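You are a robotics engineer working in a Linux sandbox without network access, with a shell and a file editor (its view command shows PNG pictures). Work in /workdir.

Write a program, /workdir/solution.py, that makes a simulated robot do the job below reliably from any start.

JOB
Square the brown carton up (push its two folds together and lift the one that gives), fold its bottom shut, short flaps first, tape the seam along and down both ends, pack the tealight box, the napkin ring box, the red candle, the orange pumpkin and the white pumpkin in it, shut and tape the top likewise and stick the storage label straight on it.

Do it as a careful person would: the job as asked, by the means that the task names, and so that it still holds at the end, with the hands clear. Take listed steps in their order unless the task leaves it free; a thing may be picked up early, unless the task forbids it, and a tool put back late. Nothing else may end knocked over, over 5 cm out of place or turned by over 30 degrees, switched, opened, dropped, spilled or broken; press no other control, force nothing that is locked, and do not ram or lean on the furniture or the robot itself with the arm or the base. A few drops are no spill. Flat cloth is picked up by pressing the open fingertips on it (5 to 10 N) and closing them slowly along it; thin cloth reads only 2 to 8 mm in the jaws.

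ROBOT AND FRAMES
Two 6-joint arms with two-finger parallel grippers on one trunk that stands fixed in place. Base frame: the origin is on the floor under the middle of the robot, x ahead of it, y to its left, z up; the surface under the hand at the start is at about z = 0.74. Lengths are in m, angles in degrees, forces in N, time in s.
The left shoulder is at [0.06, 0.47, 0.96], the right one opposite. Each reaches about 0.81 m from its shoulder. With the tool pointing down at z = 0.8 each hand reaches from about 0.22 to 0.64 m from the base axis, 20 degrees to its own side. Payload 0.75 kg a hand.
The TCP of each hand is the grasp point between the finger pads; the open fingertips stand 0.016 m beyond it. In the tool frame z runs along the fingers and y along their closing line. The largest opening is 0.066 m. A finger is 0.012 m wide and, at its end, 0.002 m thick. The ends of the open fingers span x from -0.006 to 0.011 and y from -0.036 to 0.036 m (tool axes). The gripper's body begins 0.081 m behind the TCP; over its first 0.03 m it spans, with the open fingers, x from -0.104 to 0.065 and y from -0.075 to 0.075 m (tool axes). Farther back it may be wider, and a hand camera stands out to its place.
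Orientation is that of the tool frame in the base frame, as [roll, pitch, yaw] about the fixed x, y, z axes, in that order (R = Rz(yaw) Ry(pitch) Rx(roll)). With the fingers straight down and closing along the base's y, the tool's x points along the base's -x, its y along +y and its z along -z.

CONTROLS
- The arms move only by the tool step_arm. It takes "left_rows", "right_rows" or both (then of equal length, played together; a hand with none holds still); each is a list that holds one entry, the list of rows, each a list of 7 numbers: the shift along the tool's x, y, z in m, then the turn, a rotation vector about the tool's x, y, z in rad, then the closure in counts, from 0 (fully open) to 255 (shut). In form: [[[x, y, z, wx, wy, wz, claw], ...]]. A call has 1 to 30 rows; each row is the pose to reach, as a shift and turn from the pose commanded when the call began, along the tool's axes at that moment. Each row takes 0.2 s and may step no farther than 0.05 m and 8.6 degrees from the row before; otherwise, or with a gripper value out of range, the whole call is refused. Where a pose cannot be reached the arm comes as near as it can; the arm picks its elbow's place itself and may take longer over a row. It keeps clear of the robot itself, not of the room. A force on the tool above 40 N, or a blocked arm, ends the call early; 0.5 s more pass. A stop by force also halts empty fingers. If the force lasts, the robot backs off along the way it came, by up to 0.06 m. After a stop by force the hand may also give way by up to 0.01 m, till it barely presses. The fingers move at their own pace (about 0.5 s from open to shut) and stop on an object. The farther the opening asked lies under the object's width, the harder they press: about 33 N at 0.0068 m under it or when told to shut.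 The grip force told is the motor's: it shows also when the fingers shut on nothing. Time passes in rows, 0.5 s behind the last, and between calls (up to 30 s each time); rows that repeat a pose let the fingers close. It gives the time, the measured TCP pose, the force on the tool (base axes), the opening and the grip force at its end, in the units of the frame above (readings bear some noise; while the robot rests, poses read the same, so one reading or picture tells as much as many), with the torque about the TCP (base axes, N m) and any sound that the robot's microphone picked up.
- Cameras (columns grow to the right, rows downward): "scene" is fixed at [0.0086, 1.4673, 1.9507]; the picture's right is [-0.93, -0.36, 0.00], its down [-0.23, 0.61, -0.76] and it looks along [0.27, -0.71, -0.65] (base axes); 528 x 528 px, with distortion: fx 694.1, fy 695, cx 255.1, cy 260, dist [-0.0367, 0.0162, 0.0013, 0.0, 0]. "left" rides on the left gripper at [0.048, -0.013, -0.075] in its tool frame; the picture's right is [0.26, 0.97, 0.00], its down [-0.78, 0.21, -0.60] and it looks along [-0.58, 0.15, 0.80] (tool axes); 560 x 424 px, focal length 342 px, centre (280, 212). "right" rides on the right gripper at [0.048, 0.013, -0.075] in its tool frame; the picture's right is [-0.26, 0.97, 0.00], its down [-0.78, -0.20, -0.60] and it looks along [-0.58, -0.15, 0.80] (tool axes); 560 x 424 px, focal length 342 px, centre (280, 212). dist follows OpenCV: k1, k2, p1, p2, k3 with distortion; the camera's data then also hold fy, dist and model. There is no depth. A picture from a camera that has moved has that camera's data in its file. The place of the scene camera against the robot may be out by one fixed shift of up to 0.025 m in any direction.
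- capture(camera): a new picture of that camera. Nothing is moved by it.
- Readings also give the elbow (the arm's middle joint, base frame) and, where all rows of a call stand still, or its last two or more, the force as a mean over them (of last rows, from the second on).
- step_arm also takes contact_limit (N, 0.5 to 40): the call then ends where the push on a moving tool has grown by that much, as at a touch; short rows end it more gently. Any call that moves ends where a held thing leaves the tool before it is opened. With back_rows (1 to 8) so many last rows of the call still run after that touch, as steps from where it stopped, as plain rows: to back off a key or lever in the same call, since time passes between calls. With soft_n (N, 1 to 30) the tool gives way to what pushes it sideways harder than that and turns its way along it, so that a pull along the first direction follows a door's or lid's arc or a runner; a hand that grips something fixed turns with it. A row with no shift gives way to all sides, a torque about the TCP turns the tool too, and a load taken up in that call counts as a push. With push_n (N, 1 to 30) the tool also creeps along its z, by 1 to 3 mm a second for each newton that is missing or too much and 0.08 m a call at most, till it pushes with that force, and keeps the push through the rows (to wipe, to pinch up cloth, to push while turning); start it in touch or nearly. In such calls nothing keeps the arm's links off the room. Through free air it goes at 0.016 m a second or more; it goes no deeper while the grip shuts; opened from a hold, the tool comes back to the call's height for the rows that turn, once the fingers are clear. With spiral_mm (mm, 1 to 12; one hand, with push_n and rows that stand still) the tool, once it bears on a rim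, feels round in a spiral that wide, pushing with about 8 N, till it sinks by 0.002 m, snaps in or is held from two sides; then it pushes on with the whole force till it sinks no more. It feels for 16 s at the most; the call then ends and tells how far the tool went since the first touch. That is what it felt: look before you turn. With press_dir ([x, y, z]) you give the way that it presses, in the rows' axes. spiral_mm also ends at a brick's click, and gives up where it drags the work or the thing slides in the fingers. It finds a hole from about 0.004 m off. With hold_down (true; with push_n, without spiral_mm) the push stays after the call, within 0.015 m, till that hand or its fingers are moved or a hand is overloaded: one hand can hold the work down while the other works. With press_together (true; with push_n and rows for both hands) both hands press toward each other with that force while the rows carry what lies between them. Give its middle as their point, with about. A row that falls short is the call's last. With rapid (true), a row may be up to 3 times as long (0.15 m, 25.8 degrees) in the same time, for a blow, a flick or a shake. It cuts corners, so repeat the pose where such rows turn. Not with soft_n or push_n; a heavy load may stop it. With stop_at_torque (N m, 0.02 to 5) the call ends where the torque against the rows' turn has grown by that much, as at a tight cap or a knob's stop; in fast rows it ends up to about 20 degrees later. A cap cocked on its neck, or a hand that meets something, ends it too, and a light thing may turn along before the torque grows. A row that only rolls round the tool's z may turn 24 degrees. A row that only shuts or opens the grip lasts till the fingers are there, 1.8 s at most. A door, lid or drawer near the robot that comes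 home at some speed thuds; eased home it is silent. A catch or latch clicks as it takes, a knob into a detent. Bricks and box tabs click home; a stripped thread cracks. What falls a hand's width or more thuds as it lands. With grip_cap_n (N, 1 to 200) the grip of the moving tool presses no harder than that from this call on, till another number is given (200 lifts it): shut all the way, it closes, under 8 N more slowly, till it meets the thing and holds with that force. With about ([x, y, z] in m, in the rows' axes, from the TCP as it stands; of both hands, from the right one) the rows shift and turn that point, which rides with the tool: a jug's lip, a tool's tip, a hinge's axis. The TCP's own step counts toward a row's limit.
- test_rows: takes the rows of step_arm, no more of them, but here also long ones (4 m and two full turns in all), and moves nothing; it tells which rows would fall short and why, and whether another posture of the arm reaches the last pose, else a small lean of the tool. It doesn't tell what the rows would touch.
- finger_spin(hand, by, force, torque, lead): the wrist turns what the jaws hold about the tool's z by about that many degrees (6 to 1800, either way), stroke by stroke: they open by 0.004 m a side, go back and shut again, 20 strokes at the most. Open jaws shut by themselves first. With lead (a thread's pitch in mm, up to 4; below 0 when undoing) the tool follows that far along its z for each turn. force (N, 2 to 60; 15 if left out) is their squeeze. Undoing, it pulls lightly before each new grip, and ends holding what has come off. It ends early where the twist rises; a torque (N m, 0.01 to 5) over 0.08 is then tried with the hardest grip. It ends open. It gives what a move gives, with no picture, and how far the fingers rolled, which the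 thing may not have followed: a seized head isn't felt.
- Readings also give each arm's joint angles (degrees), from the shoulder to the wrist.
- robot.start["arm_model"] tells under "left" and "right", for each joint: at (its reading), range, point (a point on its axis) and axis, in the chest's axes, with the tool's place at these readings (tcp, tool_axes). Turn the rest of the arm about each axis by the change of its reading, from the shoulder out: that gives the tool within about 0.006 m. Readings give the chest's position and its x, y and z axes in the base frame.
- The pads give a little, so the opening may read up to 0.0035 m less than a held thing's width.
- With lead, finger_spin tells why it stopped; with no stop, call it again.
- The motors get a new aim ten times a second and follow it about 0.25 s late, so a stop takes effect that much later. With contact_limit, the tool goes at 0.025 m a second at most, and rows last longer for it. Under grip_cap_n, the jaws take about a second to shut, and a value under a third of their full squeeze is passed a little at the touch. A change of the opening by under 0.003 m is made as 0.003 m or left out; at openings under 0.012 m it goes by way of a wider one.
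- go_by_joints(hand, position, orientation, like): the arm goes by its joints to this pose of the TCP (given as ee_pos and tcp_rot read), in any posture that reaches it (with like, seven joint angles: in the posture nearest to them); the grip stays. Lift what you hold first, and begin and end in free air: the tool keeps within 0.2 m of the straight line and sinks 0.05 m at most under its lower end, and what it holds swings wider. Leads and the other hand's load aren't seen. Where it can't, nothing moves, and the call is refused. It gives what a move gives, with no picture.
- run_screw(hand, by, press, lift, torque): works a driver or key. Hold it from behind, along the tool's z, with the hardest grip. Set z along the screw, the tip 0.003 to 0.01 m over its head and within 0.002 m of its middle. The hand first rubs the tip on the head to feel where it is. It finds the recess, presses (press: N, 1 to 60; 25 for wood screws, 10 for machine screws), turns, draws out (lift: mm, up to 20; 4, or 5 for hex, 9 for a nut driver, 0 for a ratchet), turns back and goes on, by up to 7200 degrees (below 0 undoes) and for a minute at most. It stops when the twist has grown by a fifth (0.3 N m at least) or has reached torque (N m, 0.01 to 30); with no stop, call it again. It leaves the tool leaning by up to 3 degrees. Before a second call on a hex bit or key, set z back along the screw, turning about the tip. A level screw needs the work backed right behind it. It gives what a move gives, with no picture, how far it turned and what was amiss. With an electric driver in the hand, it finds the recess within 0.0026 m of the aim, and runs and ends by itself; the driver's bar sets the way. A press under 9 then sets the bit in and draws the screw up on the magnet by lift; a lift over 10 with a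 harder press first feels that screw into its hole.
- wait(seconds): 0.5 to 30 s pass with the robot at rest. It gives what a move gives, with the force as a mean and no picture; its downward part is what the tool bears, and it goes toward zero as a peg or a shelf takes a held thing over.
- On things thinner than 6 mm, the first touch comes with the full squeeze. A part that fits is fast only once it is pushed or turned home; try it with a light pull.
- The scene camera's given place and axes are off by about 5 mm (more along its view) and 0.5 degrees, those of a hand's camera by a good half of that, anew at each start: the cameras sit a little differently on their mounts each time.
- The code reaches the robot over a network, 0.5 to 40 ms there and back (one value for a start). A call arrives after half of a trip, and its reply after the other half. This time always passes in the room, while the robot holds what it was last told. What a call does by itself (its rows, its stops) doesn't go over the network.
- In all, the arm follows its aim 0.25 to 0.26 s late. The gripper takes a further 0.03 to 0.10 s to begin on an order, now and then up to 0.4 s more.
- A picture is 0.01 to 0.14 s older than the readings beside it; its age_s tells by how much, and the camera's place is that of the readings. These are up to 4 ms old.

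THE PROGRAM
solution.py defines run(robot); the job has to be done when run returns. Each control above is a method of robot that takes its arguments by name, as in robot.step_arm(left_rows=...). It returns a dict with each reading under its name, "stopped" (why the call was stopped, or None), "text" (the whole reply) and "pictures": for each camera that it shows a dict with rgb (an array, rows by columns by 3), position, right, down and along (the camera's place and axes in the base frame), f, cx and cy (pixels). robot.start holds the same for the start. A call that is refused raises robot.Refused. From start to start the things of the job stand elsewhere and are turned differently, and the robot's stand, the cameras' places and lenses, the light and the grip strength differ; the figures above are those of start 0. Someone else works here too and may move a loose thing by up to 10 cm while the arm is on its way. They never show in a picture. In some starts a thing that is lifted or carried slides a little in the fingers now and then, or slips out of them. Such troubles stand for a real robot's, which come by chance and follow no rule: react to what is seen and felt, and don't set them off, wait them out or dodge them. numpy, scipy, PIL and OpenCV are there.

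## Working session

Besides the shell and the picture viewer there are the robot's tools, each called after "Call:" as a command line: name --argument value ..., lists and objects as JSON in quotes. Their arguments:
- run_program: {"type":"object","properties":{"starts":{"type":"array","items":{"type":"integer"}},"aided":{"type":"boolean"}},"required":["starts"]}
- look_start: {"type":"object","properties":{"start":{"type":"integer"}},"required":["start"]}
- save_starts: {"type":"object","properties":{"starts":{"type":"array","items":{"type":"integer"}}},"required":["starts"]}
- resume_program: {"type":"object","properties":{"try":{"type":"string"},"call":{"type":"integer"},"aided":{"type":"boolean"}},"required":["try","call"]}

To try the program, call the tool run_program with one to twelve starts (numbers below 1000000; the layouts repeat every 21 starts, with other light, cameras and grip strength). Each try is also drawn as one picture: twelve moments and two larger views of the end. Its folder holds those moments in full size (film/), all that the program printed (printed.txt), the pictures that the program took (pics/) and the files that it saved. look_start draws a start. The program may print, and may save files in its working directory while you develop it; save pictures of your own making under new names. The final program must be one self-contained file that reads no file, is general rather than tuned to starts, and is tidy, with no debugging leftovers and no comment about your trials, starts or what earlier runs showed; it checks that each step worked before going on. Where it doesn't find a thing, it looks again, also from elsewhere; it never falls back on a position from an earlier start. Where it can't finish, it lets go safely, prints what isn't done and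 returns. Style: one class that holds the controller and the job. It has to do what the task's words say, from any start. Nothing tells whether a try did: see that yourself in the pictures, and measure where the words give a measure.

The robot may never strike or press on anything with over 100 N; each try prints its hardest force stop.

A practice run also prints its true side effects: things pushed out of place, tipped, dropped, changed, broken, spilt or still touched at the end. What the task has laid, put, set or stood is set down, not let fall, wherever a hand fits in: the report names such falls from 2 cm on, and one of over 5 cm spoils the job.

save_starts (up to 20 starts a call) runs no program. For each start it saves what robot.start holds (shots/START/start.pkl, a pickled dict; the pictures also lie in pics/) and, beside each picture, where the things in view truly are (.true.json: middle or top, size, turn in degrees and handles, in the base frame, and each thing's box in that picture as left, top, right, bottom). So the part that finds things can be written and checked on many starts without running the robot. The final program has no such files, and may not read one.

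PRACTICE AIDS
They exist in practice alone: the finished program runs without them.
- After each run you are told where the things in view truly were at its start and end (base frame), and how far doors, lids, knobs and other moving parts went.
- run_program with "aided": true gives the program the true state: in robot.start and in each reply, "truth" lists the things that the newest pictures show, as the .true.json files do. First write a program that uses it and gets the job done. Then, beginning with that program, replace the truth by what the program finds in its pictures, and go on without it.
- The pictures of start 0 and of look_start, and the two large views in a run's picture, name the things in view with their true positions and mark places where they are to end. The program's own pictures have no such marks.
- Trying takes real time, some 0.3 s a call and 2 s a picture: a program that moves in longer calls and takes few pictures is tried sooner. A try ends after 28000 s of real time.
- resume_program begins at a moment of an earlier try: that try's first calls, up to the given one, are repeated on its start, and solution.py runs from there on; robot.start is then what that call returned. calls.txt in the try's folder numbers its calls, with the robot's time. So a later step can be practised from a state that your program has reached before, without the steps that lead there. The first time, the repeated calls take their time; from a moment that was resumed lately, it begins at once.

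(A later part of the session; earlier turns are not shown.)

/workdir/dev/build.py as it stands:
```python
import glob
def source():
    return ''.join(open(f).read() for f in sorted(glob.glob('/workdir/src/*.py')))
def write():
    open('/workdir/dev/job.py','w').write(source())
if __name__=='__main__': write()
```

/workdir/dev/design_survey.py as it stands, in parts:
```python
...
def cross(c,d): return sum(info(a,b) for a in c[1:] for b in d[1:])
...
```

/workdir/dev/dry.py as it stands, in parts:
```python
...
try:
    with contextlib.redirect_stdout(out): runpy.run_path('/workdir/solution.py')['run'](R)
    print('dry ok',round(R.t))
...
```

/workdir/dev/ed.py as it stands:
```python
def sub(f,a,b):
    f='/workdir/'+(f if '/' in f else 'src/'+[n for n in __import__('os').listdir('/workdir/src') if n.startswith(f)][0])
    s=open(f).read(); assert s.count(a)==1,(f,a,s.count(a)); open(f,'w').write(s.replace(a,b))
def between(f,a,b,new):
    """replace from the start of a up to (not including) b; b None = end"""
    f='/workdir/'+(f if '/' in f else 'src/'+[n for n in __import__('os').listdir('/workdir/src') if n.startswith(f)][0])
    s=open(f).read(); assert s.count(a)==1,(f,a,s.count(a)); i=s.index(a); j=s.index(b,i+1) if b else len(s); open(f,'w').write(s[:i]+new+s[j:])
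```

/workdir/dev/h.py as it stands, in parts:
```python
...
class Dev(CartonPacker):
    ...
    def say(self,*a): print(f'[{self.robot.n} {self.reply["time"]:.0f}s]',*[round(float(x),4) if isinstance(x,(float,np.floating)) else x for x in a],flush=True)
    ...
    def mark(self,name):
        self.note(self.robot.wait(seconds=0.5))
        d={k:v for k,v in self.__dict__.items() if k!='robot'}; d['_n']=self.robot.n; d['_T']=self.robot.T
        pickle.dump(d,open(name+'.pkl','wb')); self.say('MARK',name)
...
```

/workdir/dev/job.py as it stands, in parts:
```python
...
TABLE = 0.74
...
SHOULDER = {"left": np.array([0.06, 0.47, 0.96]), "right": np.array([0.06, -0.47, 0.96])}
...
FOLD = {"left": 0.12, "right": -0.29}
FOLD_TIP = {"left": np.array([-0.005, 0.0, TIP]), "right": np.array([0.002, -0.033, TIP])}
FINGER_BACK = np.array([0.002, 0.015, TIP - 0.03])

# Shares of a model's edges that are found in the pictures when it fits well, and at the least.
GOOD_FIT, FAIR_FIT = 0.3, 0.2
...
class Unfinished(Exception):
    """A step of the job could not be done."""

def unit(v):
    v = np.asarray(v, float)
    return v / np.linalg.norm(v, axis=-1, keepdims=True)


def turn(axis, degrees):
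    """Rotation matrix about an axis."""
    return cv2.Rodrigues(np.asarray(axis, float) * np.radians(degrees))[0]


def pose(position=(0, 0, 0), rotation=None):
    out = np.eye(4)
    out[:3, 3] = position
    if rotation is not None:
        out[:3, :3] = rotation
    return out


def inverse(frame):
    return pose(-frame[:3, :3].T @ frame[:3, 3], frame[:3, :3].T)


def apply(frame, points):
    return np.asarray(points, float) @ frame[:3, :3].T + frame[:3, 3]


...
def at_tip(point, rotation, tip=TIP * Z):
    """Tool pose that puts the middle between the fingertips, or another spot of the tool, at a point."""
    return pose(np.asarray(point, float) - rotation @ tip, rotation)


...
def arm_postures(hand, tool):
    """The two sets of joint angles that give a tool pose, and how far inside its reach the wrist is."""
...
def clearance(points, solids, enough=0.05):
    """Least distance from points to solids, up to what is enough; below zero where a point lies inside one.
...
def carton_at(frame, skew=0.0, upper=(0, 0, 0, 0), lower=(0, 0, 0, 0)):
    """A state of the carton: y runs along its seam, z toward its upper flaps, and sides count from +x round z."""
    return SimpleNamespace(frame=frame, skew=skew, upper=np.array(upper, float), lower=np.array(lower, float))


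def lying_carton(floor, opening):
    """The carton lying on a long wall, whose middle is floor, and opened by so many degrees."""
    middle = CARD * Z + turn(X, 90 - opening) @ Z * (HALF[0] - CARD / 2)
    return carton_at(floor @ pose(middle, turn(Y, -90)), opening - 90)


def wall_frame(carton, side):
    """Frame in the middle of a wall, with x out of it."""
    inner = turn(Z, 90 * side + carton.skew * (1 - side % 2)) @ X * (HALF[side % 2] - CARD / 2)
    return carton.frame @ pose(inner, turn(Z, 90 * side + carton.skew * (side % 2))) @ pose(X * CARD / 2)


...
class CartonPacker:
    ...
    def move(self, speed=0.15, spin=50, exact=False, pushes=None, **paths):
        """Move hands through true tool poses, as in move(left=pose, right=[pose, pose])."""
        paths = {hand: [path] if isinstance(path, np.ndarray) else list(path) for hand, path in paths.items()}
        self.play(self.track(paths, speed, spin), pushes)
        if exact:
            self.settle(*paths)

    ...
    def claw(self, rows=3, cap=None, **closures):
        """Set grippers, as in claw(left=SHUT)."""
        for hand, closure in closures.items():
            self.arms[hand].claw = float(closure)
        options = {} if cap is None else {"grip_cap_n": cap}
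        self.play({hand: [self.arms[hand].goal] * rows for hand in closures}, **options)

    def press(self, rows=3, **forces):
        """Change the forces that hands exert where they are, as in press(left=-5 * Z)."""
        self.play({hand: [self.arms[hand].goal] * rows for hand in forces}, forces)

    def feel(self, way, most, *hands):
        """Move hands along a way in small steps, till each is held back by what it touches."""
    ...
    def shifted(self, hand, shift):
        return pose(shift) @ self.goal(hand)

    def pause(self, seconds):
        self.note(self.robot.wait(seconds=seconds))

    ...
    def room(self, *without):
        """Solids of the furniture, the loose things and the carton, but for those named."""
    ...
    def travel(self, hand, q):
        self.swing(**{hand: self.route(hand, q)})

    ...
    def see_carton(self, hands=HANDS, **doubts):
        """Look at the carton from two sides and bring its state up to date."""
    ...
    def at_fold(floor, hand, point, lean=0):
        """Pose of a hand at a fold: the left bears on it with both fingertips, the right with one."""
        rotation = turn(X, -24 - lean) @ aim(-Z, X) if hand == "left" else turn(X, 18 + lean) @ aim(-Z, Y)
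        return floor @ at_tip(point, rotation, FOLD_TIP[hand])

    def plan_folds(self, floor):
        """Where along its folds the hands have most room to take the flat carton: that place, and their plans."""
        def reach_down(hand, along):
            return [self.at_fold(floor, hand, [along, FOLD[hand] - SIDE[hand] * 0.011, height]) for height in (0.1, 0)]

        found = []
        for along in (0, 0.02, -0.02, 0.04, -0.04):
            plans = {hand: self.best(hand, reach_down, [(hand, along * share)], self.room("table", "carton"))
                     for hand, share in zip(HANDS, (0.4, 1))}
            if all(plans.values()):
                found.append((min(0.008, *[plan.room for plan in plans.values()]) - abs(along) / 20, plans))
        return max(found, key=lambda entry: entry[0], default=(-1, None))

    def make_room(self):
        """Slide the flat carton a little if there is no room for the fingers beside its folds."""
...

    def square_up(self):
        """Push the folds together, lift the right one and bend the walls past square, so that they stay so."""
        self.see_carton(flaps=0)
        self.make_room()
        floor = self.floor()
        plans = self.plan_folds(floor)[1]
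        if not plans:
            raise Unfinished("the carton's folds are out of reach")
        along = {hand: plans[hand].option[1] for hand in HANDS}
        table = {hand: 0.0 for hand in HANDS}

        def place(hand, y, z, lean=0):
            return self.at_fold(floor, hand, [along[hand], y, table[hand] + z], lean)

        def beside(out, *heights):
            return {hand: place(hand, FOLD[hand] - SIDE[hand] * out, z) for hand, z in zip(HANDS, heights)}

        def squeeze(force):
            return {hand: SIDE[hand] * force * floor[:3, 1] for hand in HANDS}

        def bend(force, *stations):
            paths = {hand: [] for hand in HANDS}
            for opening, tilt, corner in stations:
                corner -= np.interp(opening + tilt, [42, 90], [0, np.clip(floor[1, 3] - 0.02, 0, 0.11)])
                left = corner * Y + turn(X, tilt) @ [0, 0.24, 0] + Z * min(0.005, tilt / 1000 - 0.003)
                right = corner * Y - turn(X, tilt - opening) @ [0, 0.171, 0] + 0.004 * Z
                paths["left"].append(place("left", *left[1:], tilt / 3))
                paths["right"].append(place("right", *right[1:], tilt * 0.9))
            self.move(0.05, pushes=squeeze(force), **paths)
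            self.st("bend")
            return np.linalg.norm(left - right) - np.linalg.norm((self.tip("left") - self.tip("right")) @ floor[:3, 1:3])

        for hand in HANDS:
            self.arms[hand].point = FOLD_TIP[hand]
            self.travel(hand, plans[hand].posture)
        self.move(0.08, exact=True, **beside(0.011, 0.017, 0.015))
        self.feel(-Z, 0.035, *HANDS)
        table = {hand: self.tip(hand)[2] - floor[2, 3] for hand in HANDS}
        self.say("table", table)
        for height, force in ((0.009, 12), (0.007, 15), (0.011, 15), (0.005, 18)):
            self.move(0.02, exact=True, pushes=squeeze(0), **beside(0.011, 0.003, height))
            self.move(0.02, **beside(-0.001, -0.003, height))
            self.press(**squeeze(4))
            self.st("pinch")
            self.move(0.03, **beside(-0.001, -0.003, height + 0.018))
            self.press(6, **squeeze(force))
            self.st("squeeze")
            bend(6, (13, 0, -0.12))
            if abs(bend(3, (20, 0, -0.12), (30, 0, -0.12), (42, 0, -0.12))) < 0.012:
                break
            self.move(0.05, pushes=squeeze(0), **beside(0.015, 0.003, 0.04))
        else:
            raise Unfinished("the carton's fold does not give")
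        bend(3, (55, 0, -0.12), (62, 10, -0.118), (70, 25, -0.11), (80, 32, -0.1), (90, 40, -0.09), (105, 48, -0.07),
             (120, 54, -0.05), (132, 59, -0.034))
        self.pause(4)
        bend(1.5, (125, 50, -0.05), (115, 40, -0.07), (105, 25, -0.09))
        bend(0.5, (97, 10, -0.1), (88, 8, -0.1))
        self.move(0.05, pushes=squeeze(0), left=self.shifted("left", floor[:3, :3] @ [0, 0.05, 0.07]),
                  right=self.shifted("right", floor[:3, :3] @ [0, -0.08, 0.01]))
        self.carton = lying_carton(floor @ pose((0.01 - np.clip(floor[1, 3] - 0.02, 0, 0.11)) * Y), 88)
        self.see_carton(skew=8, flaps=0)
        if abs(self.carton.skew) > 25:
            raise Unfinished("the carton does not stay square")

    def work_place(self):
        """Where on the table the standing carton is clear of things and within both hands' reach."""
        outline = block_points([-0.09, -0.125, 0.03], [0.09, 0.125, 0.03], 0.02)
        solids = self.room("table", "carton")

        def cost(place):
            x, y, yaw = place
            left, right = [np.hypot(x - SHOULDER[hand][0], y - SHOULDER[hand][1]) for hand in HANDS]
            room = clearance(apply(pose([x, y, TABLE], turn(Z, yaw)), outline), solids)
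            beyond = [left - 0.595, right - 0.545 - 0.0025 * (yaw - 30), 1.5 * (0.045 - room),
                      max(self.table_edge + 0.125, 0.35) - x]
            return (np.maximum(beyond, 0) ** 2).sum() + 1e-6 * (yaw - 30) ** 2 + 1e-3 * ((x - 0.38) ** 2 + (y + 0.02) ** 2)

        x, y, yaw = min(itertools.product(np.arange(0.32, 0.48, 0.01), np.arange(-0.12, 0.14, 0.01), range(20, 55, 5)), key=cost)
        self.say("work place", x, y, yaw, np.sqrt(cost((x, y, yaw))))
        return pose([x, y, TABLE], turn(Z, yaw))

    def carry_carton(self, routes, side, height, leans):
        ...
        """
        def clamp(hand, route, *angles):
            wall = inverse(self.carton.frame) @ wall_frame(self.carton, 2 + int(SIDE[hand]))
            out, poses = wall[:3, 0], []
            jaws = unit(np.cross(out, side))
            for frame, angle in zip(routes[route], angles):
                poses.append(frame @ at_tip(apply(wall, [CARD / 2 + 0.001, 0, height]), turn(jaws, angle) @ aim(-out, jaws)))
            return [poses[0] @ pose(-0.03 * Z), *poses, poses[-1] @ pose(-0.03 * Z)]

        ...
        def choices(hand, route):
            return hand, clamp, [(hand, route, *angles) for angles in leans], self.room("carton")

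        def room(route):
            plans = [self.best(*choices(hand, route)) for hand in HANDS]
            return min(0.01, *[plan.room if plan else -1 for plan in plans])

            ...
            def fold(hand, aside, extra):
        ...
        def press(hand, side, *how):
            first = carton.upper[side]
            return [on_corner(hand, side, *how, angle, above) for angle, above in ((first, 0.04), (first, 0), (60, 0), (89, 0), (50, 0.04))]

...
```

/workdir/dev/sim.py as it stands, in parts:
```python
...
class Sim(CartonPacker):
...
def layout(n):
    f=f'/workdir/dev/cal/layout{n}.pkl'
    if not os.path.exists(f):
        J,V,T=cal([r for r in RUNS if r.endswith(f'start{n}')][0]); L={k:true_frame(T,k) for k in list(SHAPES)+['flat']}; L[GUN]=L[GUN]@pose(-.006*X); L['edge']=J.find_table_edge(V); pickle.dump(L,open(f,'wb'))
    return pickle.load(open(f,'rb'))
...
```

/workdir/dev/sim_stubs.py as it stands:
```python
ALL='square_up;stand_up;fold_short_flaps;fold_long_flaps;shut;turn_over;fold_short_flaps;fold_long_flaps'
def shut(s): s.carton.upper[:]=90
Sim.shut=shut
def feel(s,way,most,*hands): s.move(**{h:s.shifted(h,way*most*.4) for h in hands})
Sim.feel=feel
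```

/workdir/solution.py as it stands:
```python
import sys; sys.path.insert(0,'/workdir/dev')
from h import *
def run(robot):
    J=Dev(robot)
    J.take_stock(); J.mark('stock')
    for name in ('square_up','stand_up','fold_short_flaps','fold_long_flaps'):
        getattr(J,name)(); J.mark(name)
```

```bash
cd /workdir && cat > /tmp/t.py <<'EOF'
import sys; sys.path.insert(0,'/workdir/dev')
from sim import *
J=Sim(layout(9))
for wp in ((.39,-.02,35),(.43,-.02,50)):
  W=pose([wp[0],wp[1],TABLE],turn(Z,wp[2]))
  start,end=W@pose(.1415*Z),W@pose(.058*Z); lifted=W@pose(.2*Z); c=carton_at(start)
  for way in (180,-180):
    fr=[start,*[lifted@pose(rotation=turn(Y,way*s)) for s in np.linspace(0,1,5)],end@pose(rotation=turn(Y,180))]
    for hand in HANDS:
        wall=inverse(c.frame)@wall_frame(c,2+int(SIDE[hand])); out=wall[:3,0]; jaws=unit(np.cross(out,-Z))
        print(wp,way,hand)
        for f,a in zip(fr,(-30,-20,-10,0,10,20,28)):
            T=f@at_tip(apply(wall,[.003,0,-.02]),turn(jaws,a)@aim(-out,jaws)); P,s=arm_postures(hand,T); print('   ',np.degrees(P[0][3:]).round(),np.degrees(P[1][3:]).round(),round(s*1e3),T[2,2].round(2))
EOF
python3 /tmp/t.py
```

```text
(0.39, -0.02, 35) 180 left
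    [-176.   32.   -2.] [  4. -32. 178.] 327 -0.5
    [-176.   38.   -2.] [  4. -38. 178.] 340 -0.34
    [172.  61.  49.] [  -8.  -61. -131.] 352 -0.12
    [-173.   71.   88.] [  7. -71. -92.] 353 -0.0
    [-158.   56.  124.] [ 22. -56. -56.] 347 -0.12
    [-175.   29.  177.] [  5. -29.  -3.] 333 -0.34
    [-177.   44.  179.] [  3. -44.  -1.] 327 -0.47
(0.39, -0.02, 35) 180 right
    [57. 89. 61.] [-123.  -89. -119.] 61 -0.5
    [66. 96. 64.] [-114.  -96. -116.] 56 -0.34
    [ 74. 108. 109.] [-106. -108.  -71.] 42 -0.12
    [ 81. 105. 148.] [ -99. -105.  -32.] 72 -0.0
    [  78.   96. -167.] [-102.  -96.   13.] 93 -0.12
    [  66.   98. -111.] [-114.  -98.   69.] 52 -0.34
    [  59.   88. -123.] [-121.  -88.   57.] 59 -0.47
(0.39, -0.02, 35) -180 left
    [-176.   32.   -2.] [  4. -32. 178.] 327 -0.5
    [-176.   38.   -2.] [  4. -38. 178.] 340 -0.34
    [-166.   62.  -51.] [ 14. -62. 129.] 351 -0.12
    [178.  71. -89.] [ -2. -71.  91.] 355 0.0
    [ 163.   55. -127.] [-17. -55.  53.] 350 -0.12
    [-175.   29.  177.] [  5. -29.  -3.] 333 -0.34
    [-177.   44.  179.] [  3. -44.  -1.] 327 -0.47
(0.39, -0.02, 35) -180 right
    [57. 89. 61.] [-123.  -89. -119.] 61 -0.5
    [66. 96. 64.] [-114.  -96. -116.] 56 -0.34
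    [79. 95. 15.] [-101.  -95. -165.] 66 -0.12
    [ 84. 105. -22.] [ -96. -105.  158.] 34 0.0
    [ 78. 111. -59.] [-102. -111.  121.] 15 -0.12
    [  66.   98. -111.] [-114.  -98.   69.] 52 -0.34
    [  59.   88. -123.] [-121.  -88.   57.] 59 -0.47
(0.43, -0.02, 50) 180 left
    [-136.   33.  -25.] [ 44. -33. 155.] 288 -0.5
    [-138.   40.  -24.] [ 42. -40. 156.] 300 -0.34
    [-158.   58.   36.] [  22.  -58. -144.] 316 -0.12
    [-146.   69.   76.] [  34.  -69. -104.] 303 -0.0
    [-130.   59.  109.] [ 50. -59. -71.] 289 -0.12
    [-131.   34.  146.] [ 49. -34. -34.] 293 -0.34
    [-145.   42.  165.] [ 35. -42. -15.] 289 -0.47
(0.43, -0.02, 50) 180 right
    [ 57. 114.  76.] [-123. -114. -104.] -52 -0.5
    [ 69. 118.  82.] [-111. -118.  -98.] -61 -0.34
    [ 81. 126. 130.] [ -99. -126.  -50.] -75 -0.12
    [ 89. 121. 178.] [ -91. -121.   -2.] -49 -0.0
    [  83.  114. -137.] [ -97. -114.   43.] -30 -0.12
    [ 71. 119. -94.] [-109. -119.   86.] -64 -0.34
    [  58.  113. -107.] [-122. -113.   73.] -55 -0.47
(0.43, -0.02, 50) -180 left
    [-136.   33.  -25.] [ 44. -33. 155.] 288 -0.5
    [-138.   40.  -24.] [ 42. -40. 156.] 300 -0.34
    [-137.   62.  -64.] [ 43. -62. 116.] 305 -0.12
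    [-154.   69. -100.] [ 26. -69.  80.] 322 0.0
    [-164.   53. -143.] [ 16. -53.  37.] 327 -0.12
    [-131.   34.  146.] [ 49. -34. -34.] 293 -0.34
    [-145.   42.  165.] [ 35. -42. -15.] 289 -0.47
(0.43, -0.02, 50) -180 right
    [ 57. 114.  76.] [-123. -114. -104.] -52 -0.5
    [ 69. 118.  82.] [-111. -118.  -98.] -61 -0.34
    [ 82. 113.  41.] [ -98. -113. -139.] -54 -0.12
    [ 89. 119.  -2.] [ -91. -119.  178.] -84 0.0
    [ 83. 125. -47.] [ -97. -125.  133.] -100 -0.12
    [ 71. 119. -94.] [-109. -119.   86.] -64 -0.34
    [  58.  113. -107.] [-122. -113.   73.] -55 -0.47
```

```bash
cd /workdir && python3 - <<'EOF'
import sys; sys.path.insert(0,'dev')
from ed import *
sub('40','def clamp(hand, route, *angles):','def clamp(hand, route, roll, *angles):')
sub('40','jaws = unit(np.cross(out, side))','jaws = turn(out, roll) @ unit(np.cross(out, side))')
sub('40','[(hand, route, *angles) for angles in leans]','[(hand, route, roll, *angles) for roll in (0, 20, -20) for angles in leans]')
between('40','        def cost(place):','        x, y, yaw = min(','''        def cost(place):
            x, y, yaw = place
            frame = pose([x, y, TABLE], turn(Z, yaw))
            beyond = [np.linalg.norm(apply(frame, wrist) - SHOULDER[hand]) - 0.575 for hand, wrist in FAR_WRISTS]
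            beyond += [1.5 * (0.045 - clearance(apply(frame, outline), solids)), max(self.table_edge + 0.125, 0.35) - x]
            return (np.maximum(beyond, 0) ** 2).sum() + 1e-6 * (yaw - 30) ** 2 + 1e-3 * ((x - 0.38) ** 2 + (y + 0.02) ** 2)

''')
sub('00','# Shares of a model','''# The farthest places, about the standing carton's foot, to which the work takes the wrists.
FAR_WRISTS = [("left", (0, 0.03, 0.3)), ("right", (0, -0.35, 0.2)), ("right", (-0.21, 0.17, 0.38))]

# Shares of a model''')
EOF
python3 dev/build.py; OMP_NUM_THREADS=1 python3 dev/sim.py | cut -c1-200
cat > dev/go.py <<'EOF'
"""go.py STATE step step ...  -> writes solution.py"""
import sys,build; build.write()
st=sys.argv[1]; steps=sys.argv[2:]
open('/workdir/solution.py','w').write(f'''import sys; sys.path.insert(0,'/workdir/dev')
from h import *
def run(robot):
    J=Dev(robot{'' if st=='-' else ','+repr(st)})
    for s in {steps!r}:
        exec(s if '.' in s else 'J.'+s+('' if '(' in s else '()'))
        if '.' not in s: J.mark(s.split('(')[0]+('2' if os.path.exists(s.split('(')[0]+'.pkl') else ''))
''')
EOF
python3 dev/go.py 039_start13/stock square_up stand_up fold_short_flaps fold_long_flaps
```

```text
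5 ok t=285 calls=130 cpu=8 {'wp': '0.39,-0.04,30'}
0 ok t=276 calls=122 cpu=8 {'wp': '0.40,-0.02,30'}
2 ok t=280 calls=127 cpu=8 {'wp': '0.41,-0.04,35'}
4 ok t=264 calls=120 cpu=7 {'wp': '0.38,-0.02,30'}
7 ok t=289 calls=130 cpu=8 {'wp': '0.40,-0.02,30'}
8 ok t=287 calls=129 cpu=9 {'slide': -1, 'wp': '0.35,-0.06,30'}
9 ok t=261 calls=119 cpu=6 {'wp': '0.40,-0.02,30'}
13 ok t=271 calls=120 cpu=7 {'wp': '0.38,-0.02,30'}
16 ok t=278 calls=120 cpu=8 {'wp': '0.35,0.06,35', 'clamp': -2}
18 ok t=269 calls=120 cpu=6 {'wp': '0.39,-0.03,30'}
20 ok t=264 calls=119 cpu=6 {'wp': '0.39,-0.02,30'}
```

Call:
resume_program --try "039_start13" --call 39 --aided true

```text
start 13: the program crashed; ended at 140 s after 55 calls; force stops 0; side effects: none; picture: runs/040_start13/film.png
truly, at the start (base frame, m): brown carton middle [0.391, 0.14, 0.742], turned -94.0 degrees; tealight box middle [0.391, 0.502, 0.758], turned -53.0 degrees; brown carton inside top [0.342, 0.143, 0.828], turned -94.0 degrees; napkin ring box middle [0.628, 0.128, 0.76], turned 115.0 degrees; red candle middle [0.603, 0.229, 0.761], turned -4.0 degrees; orange pumpkin middle [0.509, 0.358, 0.762], turned 2.0 degrees; white pumpkin middle [0.293, 0.501, 0.762], turned -118.0 degrees; storage label middle [0.649, -0.373, 0.815], turned -125.0 degrees; brown carton back wall middle [0.379, -0.03, 0.752], turned to 178.0 degrees (shut 90.0, open 0.0); brown carton back bottom flap middle [0.281, -0.023, 0.752], turned to 0.0 degrees (shut 90.0, open 0.0); brown carton back top flap middle [0.478, -0.037, 0.752], turned to 0.0 degrees (shut 90.0, open 0.0); brown carton front bottom flap middle [0.293, 0.147, 0.742], turned to 0.0 degrees (shut 90.0, open 0.0); brown carton left wall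 middle [0.394, 0.175, 0.749], turned to 2.0 degrees (shut 90.0, open 0.0); brown carton left bottom flap middle [0.299, 0.181, 0.749], turned to 0.0 degrees (shut 90.0, open 0.0); brown carton front top flap middle [0.49, 0.133, 0.742], turned to 0.0 degrees (shut 90.0, open 0.0); brown carton left top flap middle [0.488, 0.168, 0.749], turned to 0.0 degrees (shut 90.0, open 0.0)
truly, at the end (base frame, m): tealight box middle [0.391, 0.502, 0.758], turned -53.0 degrees; brown carton inside top [0.339, 0.079, 0.828], turned -97.0 degrees; napkin ring box middle [0.628, 0.128, 0.76], turned 115.0 degrees; red candle middle [0.603, 0.229, 0.761], turned -4.0 degrees; orange pumpkin middle [0.509, 0.358, 0.762], turned 2.0 degrees; white pumpkin middle [0.293, 0.501, 0.762], turned -118.0 degrees; storage label middle [0.649, -0.373, 0.815], turned -125.0 degrees; brown carton back wall middle [0.368, -0.096, 0.752], turned to 178.0 degrees (shut 90.0, open 0.0); brown carton back top flap middle [0.466, -0.108, 0.752], turned to 0.0 degrees (shut 90.0, open 0.0); brown carton back bottom flap middle [0.27, -0.084, 0.752], turned to 0.0 degrees (shut 90.0, open 0.0); brown carton left wall middle [0.392, 0.108, 0.749], turned to 2.0 degrees (shut 90.0, open 0.0); brown carton left bottom flap middle [0.298, 0.119, 0.749], turned to 0.1 degrees (shut 90.0, open 0.0); red tape gun middle [0.398, -0.345, 0.769], turned 27.0 degrees; brown carton left top flap middle [0.487, 0.096, 0.749], turned to 0.0 degrees (shut 90.0, open 0.0); brown carton front bottom flap middle [0.29, 0.085, 0.742], turned to 0.0 degrees (shut 90.0, open 0.0); brown carton front top flap middle [0.486, 0.061, 0.742], turned to 0.0 degrees (shut 90.0, open 0.0)
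truly, parts that move: brown carton back wall turns from 90 (shut) to 0 (open) degrees: 178 at the start, 178 to 178 on the way, 178 at the end; brown carton back bottom flap turns from 90 (shut) to 0 (open) degrees: 0 at the start, 0 to 0 on the way, 0 at the end; brown carton back top flap turns from 90 (shut) to 0 (open) degrees: 0 at the start, 0 to 0 on the way, 0 at the end; brown carton front bottom flap turns from 90 (shut) to 0 (open) degrees: 0 at the start, 0 to 0 on the way, 0 at the end; brown carton left wall turns from 90 (shut) to 0 (open) degrees: 2 at the start, 2 to 2 on the way, 2 at the end; brown carton left bottom flap turns from 90 (shut) to 0 (open) degrees: 0 at the start, 0 to 0.1 on the way, 0.1 at the end; brown carton front top flap turns from 90 (shut) to 0 (open) degrees: 0 at the start, 0 to 0 on the way, 0 at the end; brown carton left top flap turns from 90 (shut) to 0 (open) degrees: 0 at the start, 0 to 0 on the way, 0 at the end
.4 skew -87.5 [0. 0. 0. 0.]
[45 70s]  lw=2.0 C(391 140 742 y-94 t0)
[54 81s] table {'left': np.float64(0.007015246021418342), 'right': np.float64(0.0019173454418059954)}
[58 85s] pinch lw=2.0 C(391 144 742 y-94 t0) |l e2,5,3 F-2.5,8.0,5 w66.1 |r e-1,6,3 F-0.6,-2.8,0 w66.1
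[60 88s] squeeze lw=2.0 C(390 102 742 y-97 t0) |l e-18,-34,4 F1.4,1.0,2 w66.1 |r e-17,35,12 F-0.1,-0.2,-7 w66.1
[61 89s] bend lw=2.0 C(388 99 742 y-97 t0) |l e-14,-29,4 F-0.5,-2.7,0 w65.9 |r e-8,20,7 F1.2,1.8,-5 w66.1
[62 92s] bend lw=2.0 C(388 99 742 y-97 t0) |l e-11,-25,3 F0.2,-4.8,6 w66.1 |r e-4,10,5 F0.8,0.8,-1 w66.1
[69 101s] pinch lw=2.0 C(390 112 746 y-98 t2) |l e1,5,4 F-4.6,9.1,1 w66.1 |r e-1,7,2 F-0.2,-2.5,8 w66.1
[71 104s] squeeze lw=2.0 C(390 86 742 y-100 t0) |l e-29,-46,4 F1.0,-0.0,3 w66.1 |r e-25,40,8 F-0.3,-0.3,-11 w66.1
[72 105s] bend lw=2.0 C(390 86 742 y-100 t0) |l e-16,-31,3 F-0.2,-3.6,2 w65.9 |r e-10,18,1 F0.4,0.8,-2 w66.1
[73 108s] bend lw=2.0 C(390 86 742 y-100 t0) |l e-8,-21,4 F1.2,-3.8,9 w66.1 |r e-7,9,-2 F0.5,0.6,-2 w66.1
[78 115s] pinch lw=2.0 C(391 90 744 y-100 t1) |l e1,5,4 F-2.9,8.2,4 w64.4 |r e-7,10,0 F-0.9,-1.4,1 w66.1
[80 118s] squeeze lw=2.0 C(389 87 742 y-100 t0) |l e-29,-46,4 F1.8,-0.4,4 w66.1 |r e-24,42,9 F-0.8,-1.1,-4 w66.1
[81 119s] bend lw=2.0 C(388 87 742 y-99 t0) |l e-19,-34,4 F0.1,-5.2,2 w65.7 |r e-10,20,3 F0.3,1.0,-4 w66.1
[82 122s] bend lw=2.0 C(388 87 742 y-99 t0) |l e-11,-23,3 F1.1,-4.9,6 w66.1 |r e-6,10,0 F0.9,0.9,-2 w66.1
[89 131s] pinch lw=2.0 C(395 100 746 y-99 t2) |l e2,5,4 F-1.9,7.7,7 w64.6 |r e7,1,4 F-1.6,-6.3,15 w66.1
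[91 134s] squeeze lw=2.0 C(388 73 742 y-97 t0) |l e-37,-58,5 F2.9,-3.0,1 w66.1 |r e-30,48,2 F0.2,0.5,-6 w66.1
[92 135s] bend lw=2.0 C(388 73 742 y-97 t0) |l e-14,-29,4 F0.8,-3.5,4 w65.9 |r e-9,18,-4 F0.4,0.8,1 w66.1
[93 138s] bend lw=2.0 C(388 73 742 y-97 t0) |l e-12,-26,3 F3.8,-7.6,12 w66.1 |r e-6,7,-11 F0.6,0.5,-3 w66.1
Traceback (most recent call last):
  File "solution.py", line 6, in run
    exec(s if '.' in s else 'J.'+s+('' if '(' in s else '()'))
    ~~~~^^^^^^^^^^^^^^^^^^^^^^^^^^^^^^^^^^^^^^^^^^^^^^^^^^^^^^
  File "<string>", line 1, in <module>
  File "/workdir/dev/job.py", line 1128, in square_up
    raise Unfinished("the carton's fold does not give")
job.Unfinished: the carton's fold does not give
```

```bash
cd /workdir && for r in 009 010 011 012; do echo "== $r"; cat runs/${r}_start5/solution.py | tail -n +4; cut -c1-170 runs/${r}_start5/printed.txt | head -24; done
```

```text
== 009
def run(robot):
    J=Dev(robot,'005_start5/cal'); F=J.flat
    def go(**k): J.swing(**{h:J.posture(h,T,np.radians(SURVEY[0])) for h,T in k.items()})
    def rt(p,t):
        R=turn(X,t)@aim(-Z,Y); return F@pose(np.array(p)-R@[0.002,-0.033,TIP],R)
    def lf(p,t): return F@at_tip(p,turn(X,-t)@aim(-Z,X))
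    def r2(p,t): return F@at_tip(np.array(p)-[0,0.004,0],turn(X,t)@aim(-Z,-X))
    def push(h,T,f):
        q=J.posture(h,T); P,A,t=arm_chain(h,q); return J.tool_at(h,q+np.cross(A,apply(t,[0,0,TIP])-P)@f/KP)
    go(left=lf([0,0.135,0.12],12),right=rt([0,-0.305,0.12],30))
    for fn,tr,tl in ((rt,16,24),(r2,24,24),(r2,20,18),(r2,12,24),(r2,24,12),(r2,12,12)):
        J.move(left=lf([0,0.132,0.03],tl),right=fn([0,-0.31,0.03],tr))
        J.move(left=lf([0,0.132,0.004],tl),right=fn([0,-0.31,0.004],tr),exact=True)
        a,b=lf([0,0.123,0.001],tl),fn([0,-0.29,0.001],tr)
        J.move(left=a,right=b,speed=0.02)
        for f in (8,15,22):
            J.move(left=push('left',a,-f*Y),right=push('right',b,f*Y+Z),speed=0.03)
            if J.robot.T['right wall']['now']>5: break
        J.st((fn.__name__,tr,tl,f)); print(J.robot.T['right wall']['now'])
        if J.robot.T['right wall']['now']>5: break
        J.move(left=a,right=b,speed=0.05)
    J.snap(); J.look('right'); J.look('left')
    J.mark('up')
resumed 39 48.0 48.0
[47 61s] ('rt', 16, 24, 22) rw=2 C(440 68 742 y-94 t0) |l e1,0,1 F1,0,-2 w65.9 |r e4,-2,-1 F2,-1,-3 w65.9
2.0
[53] !! step_arm stopped in row 1 (left hand): the force on the tool passed its limit at 48 N (the readings are from after the stop); the commanded pose is now the measur
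[54] !! step_arm None ['stops so far: 1, the hardest at 48 N']
[55] !! step_arm None ['stops so far: 1, the hardest at 48 N']
[56] !! step_arm None ['stops so far: 1, the hardest at 48 N']
[57] !! step_arm None ['stops so far: 1, the hardest at 48 N']
[57 77s] ('r2', 24, 24, 22) rw=2 C(481 89 742 y-96 t0) |l e7,-3,7 F1,-1,-1 w65.9 |r e3,0,1 F0,0,-2 w65.9
2.0
[58] !! step_arm None ['stops so far: 1, the hardest at 48 N']
[59] !! step_arm None ['stops so far: 1, the hardest at 48 N']
[60] !! step_arm None ['stops so far: 1, the hardest at 48 N']
[61] !! step_arm None ['stops so far: 1, the hardest at 48 N']
[62] !! step_arm None ['stops so far: 1, the hardest at 48 N']
[63] !! step_arm None ['stops so far: 1, the hardest at 48 N']
[64] !! step_arm None ['stops so far: 1, the hardest at 48 N']
[65] !! step_arm stopped in row 1 (left hand): the force on the tool passed its limit at 42 N (the readings are from after the stop); the commanded pose is now the measur
[66] !! step_arm None ['stops so far: 2, the hardest at 48 N']
[67] !! step_arm None ['stops so far: 2, the hardest at 48 N']
[67 91s] ('r2', 20, 18, 22) rw=2 C(470 82 742 y-84 t0) |l e13,-2,3 F-1,2,-2 w65.9 |r e-1,0,-3 F-2,0,-1 w65.9
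2.0
[68] !! step_arm None ['stops so far: 2, the hardest at 48 N']
[69] !! step_arm None ['stops so far: 2, the hardest at 48 N']
== 010
    J=Dev(robot,'005_start5/cal'); F=J.flat
    def go(**k): J.swing(**{h:J.posture(h,T,np.radians(SURVEY[0])) for h,T in k.items()})
    def lf(p,t): return F@at_tip(p,turn(X,-t)@aim(-Z,X))
    def rt(p,t): return F@at_tip(p,turn(X,t)@aim(-Z,-X))
    def tip(h): return apply(inverse(F)@J.tool(h),TIP*Z)
    tl,tr=24,40
    go(left=lf([0,0.135,0.12],tl),right=rt([0,-0.305,0.12],tr))
    J.move(left=lf([0,0.134,0.015],tl),right=rt([0,-0.305,0.015],tr),exact=True)
    for z in (0.006,0.002,-0.002,-0.006):
        J.move(left=lf([0,0.134,z],tl),right=rt([0,-0.305,z],tr),speed=0.02); J.st(z); print(tip('left'),tip('right'))
    zl,zr=tip('left')[2],tip('right')[2]
    for dz in (0.002,0.004,0.0):
        J.move(left=lf([0,0.134,zl+0.002],tl),right=rt([0,-0.305,zr+dz],tr),speed=0.02,exact=True)
        J.move(left=lf([0,0.124,zl-0.002],tl),right=rt([0,-0.294,zr+dz],tr),speed=0.02)
        J.press(left=-4*Y,right=4*Y); J.st('4N'); print(tip('left'),tip('right'))
        J.move(right=rt([0,-0.294,zr+dz+0.018],tr),speed=0.03); J.st('lift')
        for f in (8,12,16,20,25):
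            if not J.press(left=-f*Y,right=f*Y): break
            J.st(f); print(tip('left'),tip('right'))
            if J.robot.T['right wall']['now']>5 or tip('left')[1]<0.10: break
        J.look('right'); J.look('left')
        if J.robot.T['right wall']['now']>5 or tip('left')[1]<0.10: break
        J.press(left=0*Y,right=0*Y)
    J.snap()
    J.mark('up')
resumed 39 48.0 48.0
[45] !! step_arm stopped in row 3 (right hand): the force on the tool passed its limit at 40 N (the readings are from after the stop); the commanded pose is now the measu
[45 56s] 0.006 rw=2.0 C(450 -15 742 y-90 t0) |l e0,0,0 F-0.4,0.4,5 w65.9 |r e0,0,0 F0.9,0.3,2 w65.9
[-0.0004  0.1337  0.0113] [ 0.0081 -0.3064  0.0199]
[46] !! step_arm stopped in row 5 (right hand): the force on the tool passed its limit at 40 N (the readings are from after the stop); the commanded pose is now the measu
[46 57s] 0.002 rw=2.0 C(450 -15 742 y-90 t0) |l e0,0,0 F-0.5,0.4,6 w65.9 |r e0,0,0 F0.9,0.4,2 w65.9
[0.0035 0.1306 0.0139] [ 0.0087 -0.306   0.0211]
[47] !! step_arm stopped in row 6 (right hand): the force on the tool passed its limit at 40 N (the readings are from after the stop); the commanded pose is now the measu
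[47 59s] -0.002 rw=2.0 C(450 -15 742 y-90 t0) |l e0,0,0 F-0.5,0.4,6 w65.9 |r e0,0,0 F0.9,0.3,2 w65.9
[0.0054 0.1291 0.0143] [ 0.0149 -0.3076  0.0212]
[48] !! step_arm stopped in row 8 (right hand): the force on the tool passed its limit at 42 N (the readings are from after the stop); the commanded pose is now the measu
[48 61s] -0.006 rw=2.0 C(450 -15 742 y-90 t0) |l e0,0,0 F-0.5,0.5,6 w65.9 |r e0,0,0 F0.9,0.3,2 w65.9
[0.0058 0.1299 0.0087] [ 0.0151 -0.3075  0.0215]
[54 67s] 4N rw=2.0 C(450 -15 742 y-90 t0) |l e-9,-16,3 F-1.0,1.3,6 w65.9 |r e-4,16,1 F-0.1,-0.5,-0 w65.9
[-0.0094  0.1081  0.0096] [-0.0041 -0.2782  0.0249]
[55 68s] lift rw=2.0 C(450 -15 742 y-90 t0) |l e-9,-16,3 F-0.8,1.1,5 w65.9 |r e-8,16,1 F1.9,0.5,2 w65.9
[56 69s] 8 rw=2.0 C(450 -15 742 y-90 t0) |l e-21,-31,4 F-0.1,0.4,-6 w65.9 |r e-16,30,2 F1.0,-0.0,-0 w65.9
[-0.0213  0.0933  0.0108] [-0.0168 -0.2641  0.0433]
[60 70s] MARK up
== 011
    J=Dev(robot,'005_start5/cal'); F=J.flat
    def go(**k): J.swing(**{h:J.posture(h,T,np.radians(SURVEY[0])) for h,T in k.items()})
    def lf(p,t): return F@at_tip(p,turn(X,-t)@aim(-Z,X))
    P=J.arms['right'].point=np.array([0.002,-0.033,TIP])
    def rt(p,t):
        R=turn(X,t)@aim(-Z,Y); return F@pose(np.array(p)-R@P,R)
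    def tip(h): return apply(inverse(F)@J.tool(h),J.arms[h].point)
    tl,tr=24,18
    go(left=lf([0,0.135,0.12],tl),right=rt([0,-0.305,0.12],tr))
    J.move(left=lf([0,0.134,0.015],tl),right=rt([0,-0.305,0.015],tr),exact=True)
    for z in (0.006,0.002,-0.002,-0.006):
        if not J.move(left=lf([0,0.134,z],tl),right=rt([0,-0.305,z],tr),speed=0.02): return
        J.st(z); print(tip('left'),tip('right'))
    zl,zr=tip('left')[2],tip('right')[2]
    for dz in (0.009,0.011,0.007):
        J.move(left=lf([0,0.134,zl+0.002],tl),right=rt([0,-0.305,zr+dz],tr),speed=0.02,exact=True)
        J.move(left=lf([0,0.124,zl-0.003],tl),right=rt([0,-0.290,zr+dz],tr),speed=0.02)
        J.press(left=-4*Y,right=4*Y); J.st('4N'); print(tip('left'),tip('right'))
        J.move(right=rt([0,-0.290,zr+dz+0.018],tr),speed=0.03); J.st('lift')
        for f in (8,12,16,20,25):
            if not J.press(left=-f*Y,right=f*Y): break
            J.st(f); print(tip('left'),tip('right'))
            if J.robot.T['right wall']['now']>5 or tip('left')[1]<0.10: break
        J.look('right'); J.look('left')
        if J.robot.T['right wall']['now']>5 or tip('left')[1]<0.10: break
        J.press(left=0*Y,right=0*Y)
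    J.snap()
    J.mark('up')
resumed 39 48.0 48.0
[45 56s] 0.006 rw=2.0 C(450 -15 742 y-90 t0) |l e2,-1,3 F-0.3,0.4,-6 w65.9 |r e3,1,2 F-0.6,-0.2,2 w65.9
[0.0019 0.1332 0.0085] [ 0.0027 -0.3043  0.0081]
[46 56s] 0.002 rw=2.0 C(450 -15 742 y-90 t0) |l e2,-1,2 F-0.2,0.3,-5 w65.9 |r e3,0,3 F-0.8,-0.3,1 w65.9
[0.0021 0.1333 0.0036] [ 0.0028 -0.3046  0.0044]
[47 57s] -0.002 rw=2.0 C(450 -15 742 y-90 t0) |l e2,-1,3 F-0.2,0.3,-8 w65.9 |r e3,0,3 F-0.9,-0.3,-0 w65.9
[0.0022 0.133  0.0012] [ 0.0026 -0.3046  0.0006]
[48 58s] -0.006 rw=2.0 C(450 -15 742 y-90 t0) |l e2,-1,7 F-1.8,1.9,-4 w65.9 |r e3,0,5 F-2.2,-0.9,-2 w65.9
[0.0025 0.1329 0.0011] [ 0.0031 -0.3048 -0.0007]
[54 64s] 4N rw=2.0 C(450 -10 742 y-90 t0) |l e3,-2,3 F-0.6,4.8,-2 w65.9 |r e-2,5,-1 F0.1,-2.7,-5 w65.9
[0.0028 0.1223 0.0012] [-0.0013 -0.2853  0.0076]
[55 65s] lift rw=2.0 C(449 -11 747 y-90 t2) |l e2,-2,3 F-0.6,4.8,1 w65.9 |r e-3,5,-2 F1.3,-2.3,-4 w65.9
[56 66s] 8 rw=4.0 C(449 -11 746 y-90 t1) |l e3,-2,3 F-0.4,8.4,-3 w65.9 |r e-3,5,-1 F0.4,-6.6,-13 w65.9
[0.0027 0.1216 0.001 ] [-0.0025 -0.2855  0.0259]
[57 67s] 12 rw=8.4 C(449 -11 743 y-90 t0) |l e3,-3,3 F0.1,11.9,-5 w65.9 |r e-2,6,0 F0.1,-10.6,-13 w66.1
[0.0028 0.1213 0.001 ] [-0.0014 -0.2846  0.0266]
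[61 68s] MARK up
== 012
    J=Dev(robot,'011_start5/up'); F=J.flat
    def lf(p,t): return F@at_tip(p,turn(X,-t)@aim(-Z,X))
    P=J.arms['right'].point
    def rt(p,t):
        R=turn(X,t)@aim(-Z,Y); return F@pose(np.array(p)-R@P,R)
    def tip(h): return apply(inverse(F)@J.tool(h),J.arms[h].point)
    def B(th): return np.array([0,-0.116-0.17*np.cos(np.radians(th))-0.004,0.003+0.17*np.sin(np.radians(th))])
    def to(th,f):
        J.move(left=J.goal('left'),right=rt(B(th),18),speed=0.05,pushes=dict(left=-f*Y,right=f*Y)); J.st(th)
    for th,f in ((12,5),(20,3),(30,3),(40,2),(50,2),(60,2)): to(th,f)
    J.look('right'); J.look('left'); J.snap()
    J.mark('60')
    for th,f in ((55,1),(50,0),(45,0),(40,0)): to(th,f)
    J.move(right=J.shifted('right',[0,-0.06,0.0]),speed=0.05); J.st('off')
    for k in range(3): J.note(J.robot.wait(seconds=5)); J.st()
    J.look('right'); J.snap()
resumed 61 68.0 68.0
[62 69s] 12 rw=9.8 C(450 -11 745 y-90 t1) |l e3,-3,3 F-0.0,5.0,-5 w65.9 |r e-1,3,-1 F-0.5,-4.6,-8 w65.9
[63 70s] 20 rw=8.7 C(450 -11 752 y-90 t4) |l e3,-2,3 F0.1,3.0,-2 w65.9 |r e0,-2,-1 F0.4,-3.3,-7 w65.9
[64 71s] 30 rw=8.6 C(451 -10 760 y-89 t8) |l e3,-2,3 F-0.1,3.2,-1 w65.9 |r e3,-9,-1 F0.8,-4.8,-12 w65.9
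[65 72s] 40 rw=11.5 C(453 -10 765 y-89 t10) |l e3,-2,3 F0.0,2.2,-4 w65.9 |r e9,-19,-2 F2.3,-5.6,-9 w65.9
[66 74s] 50 rw=48.3 C(451 -13 744 y-90 t0) |l e3,-2,3 F-0.3,2.5,-1 w65.9 |r e0,-1,-1 F1.8,-1.3,-5 w65.9
[67 75s] 60 rw=60.2 C(451 -13 743 y-90 t0) |l e3,-2,3 F-0.3,2.5,-1 w65.9 |r e0,2,0 F0.5,-1.5,1 w65.9
[71 76s] MARK 60
[72 77s] 55 rw=55.0 C(450 -13 743 y-90 t1) |l e3,-2,3 F-0.8,2.1,4 w65.9 |r e-1,1,-1 F-1.4,-1.2,-4 w65.9
[73 78s] 50 rw=47.0 C(450 -13 744 y-90 t1) |l e3,-2,3 F-0.3,0.6,-0 w65.9 |r e0,-3,-2 F0.0,-0.5,-5 w65.9
[74 79s] 45 rw=41.8 C(450 -13 744 y-90 t1) |l e3,-2,3 F-0.3,0.6,-0 w65.9 |r e-1,-3,-3 F0.3,-0.2,-5 w65.9
[75 80s] 40 rw=37.0 C(450 -13 743 y-90 t1) |l e3,-2,3 F-0.3,0.6,-0 w65.9 |r e-1,-2,-2 F0.5,-0.0,-0 w65.9
[76 81s] off rw=15.3 C(450 -13 742 y-90 t0) |l e3,-2,3 F-0.5,0.8,0 w65.9 |r e0,-1,-2 F0.8,0.2,-3 w65.9
[77 87s]  rw=15.3 C(450 -13 742 y-90 t0) |l e3,-2,3 F-0.5,0.8,0 w65.9 |r e-1,-1,-2 F0.9,0.2,-3 w65.9
[78 92s]  rw=15.3 C(450 -13 742 y-90 t0) |l e3,-2,3 F-0.5,0.8,0 w65.9 |r e-1,-1,-2 F0.9,0.2,-3 w65.9
[79 98s]  rw=15.3 C(450 -13 742 y-90 t0) |l e3,-2,3 F-0.5,0.8,0 w65.9 |r e-1,-1,-2 F0.8,0.2,-3 w65.9
```

```bash
cd /workdir
python3 - <<'EOF'
import sys; sys.path.insert(0,'dev')
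from ed import *
sub('00','"right": np.array([0.002, -0.033, TIP])}','"right": np.array([0.002, -0.012, TIP])}\nFOLD_JAWS = {"left": 0.066, "right": 0.024}')
sub('00','def unit(v):','''def closure(width):
    """The gripper's counts for an opening."""
    return 255 * (1 - width / 0.066)


def unit(v):''')
between('40','''        """Pose of a hand at a fold''','        return floor @ at_tip','''        """Pose of a hand at a fold.

        The left bears on it with both fingertips; the right with one, while the other lies on top and sets its height.
        """
        rotation = turn(X, -24 - lean) @ aim(-Z, X) if hand == "left" else turn(X, 12 + lean) @ aim(-Z, Y)
''')
sub('40','[(hand, along * share)], self.room("table", "carton"))','[(hand, along * share)], self.room("table", "carton"), FOLD_JAWS[hand])')
between('40','    def square_up(self):','    def work_place','''    def square_up(self):
        """Push the folds together, lift the right one and bend the walls past square, so that they stay so."""
        self.see_carton(flaps=0)
        self.make_room()
        floor = self.floor()
        plans = self.plan_folds(floor)[1]
        if not plans:
            raise Unfinished("the carton's folds are out of reach")
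        level = {hand: 0.0 for hand in HANDS}
        inward = np.clip(floor[1, 3] - 0.02, 0, 0.11)

        def place(hand, y, z, lean=0):
            return self.at_fold(floor, hand, [plans[hand].option[1], y, level[hand] + z], lean)

        def beside(out, *heights):
            return {hand: place(hand, FOLD[hand] - SIDE[hand] * out, z) for hand, z in zip(HANDS, heights)}

        def squeeze(force):
            return {hand: SIDE[hand] * force * floor[:3, 1] for hand in HANDS}

        def bend(force, *stations):
            paths = {hand: [] for hand in HANDS}
            for opening, tilt, corner in stations:
                corner -= np.interp(opening + tilt, [42, 90], [0, inward])
                left = corner * Y + turn(X, tilt) @ [0, 0.24, 0] + Z * min(0.005, tilt / 1000 - 0.003)
                right = corner * Y - turn(X, tilt - opening) @ [0, 0.171, 0] + 0.001 * Z
                paths["left"].append(place("left", *left[1:], tilt / 3))
                paths["right"].append(place("right", *right[1:], min(opening / 6, 7) + tilt * 0.95))
            self.move(0.05, pushes=squeeze(force), **paths)
            off = np.linalg.norm(left - right) - np.linalg.norm((self.tip("left") - self.tip("right")) @ floor[:3, 1:3])
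            self.st(f"bend {off * 1e3:.0f}")
            if force > 2 and abs(off) > 0.014:
                raise Unfinished("the carton's fold " + ("slips from the fingers" if off > 0 else "does not give"))

        for hand in HANDS:
            self.arms[hand].point, self.arms[hand].claw = FOLD_TIP[hand], closure(FOLD_JAWS[hand])
            self.travel(hand, plans[hand].posture)
        self.move(0.08, exact=True, **beside(0.011, 0.017, 0.02))
        self.feel(-Z, 0.04, *HANDS)
        level = {hand: self.tip(hand)[2] - floor[2, 3] for hand in HANDS}
        self.say("level", level); self.st("felt")
        self.move(0.02, **beside(0.011, 0.0, 0.003))
        self.move(0.02, **beside(-0.001, -0.003, 0.003))
        self.press(**squeeze(4))
        self.st("pinch")
        for force, opening in ((4, 9), (8, 9), (12, 9), (15, 9), (12, 13), (9, 20), (6, 30), (4, 42)):
            bend(force, *[(opening, 0, -0.12)] * 2)
        bend(3, (55, 0, -0.12), (62, 10, -0.118), (70, 25, -0.11), (80, 32, -0.1))
        bend(3, (90, 40, -0.09), (105, 48, -0.07), (120, 54, -0.05), (132, 59, -0.034))
        self.pause(4)
        bend(1.5, (125, 50, -0.05), (115, 40, -0.07), (105, 25, -0.09))
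        bend(0.5, (97, 10, -0.1), (88, 8, -0.1))
        self.move(0.05, pushes=squeeze(0), left=self.shifted("left", floor[:3, :3] @ [0, 0.05, 0.07]),
                  right=self.shifted("right", floor[:3, :3] @ [0, -0.08, 0.02]))
        self.claw(1, right=OPEN)
        self.carton = lying_carton(floor @ pose((0.01 - inward) * Y), 88)
        self.see_carton(skew=8, flaps=0)
        if abs(self.carton.skew) > 25:
            raise Unfinished("the carton does not stay square")

''')
EOF
python3 dev/go.py 039_start13/stock square_up stand_up fold_short_flaps fold_long_flaps
```

```text
(no output)
```

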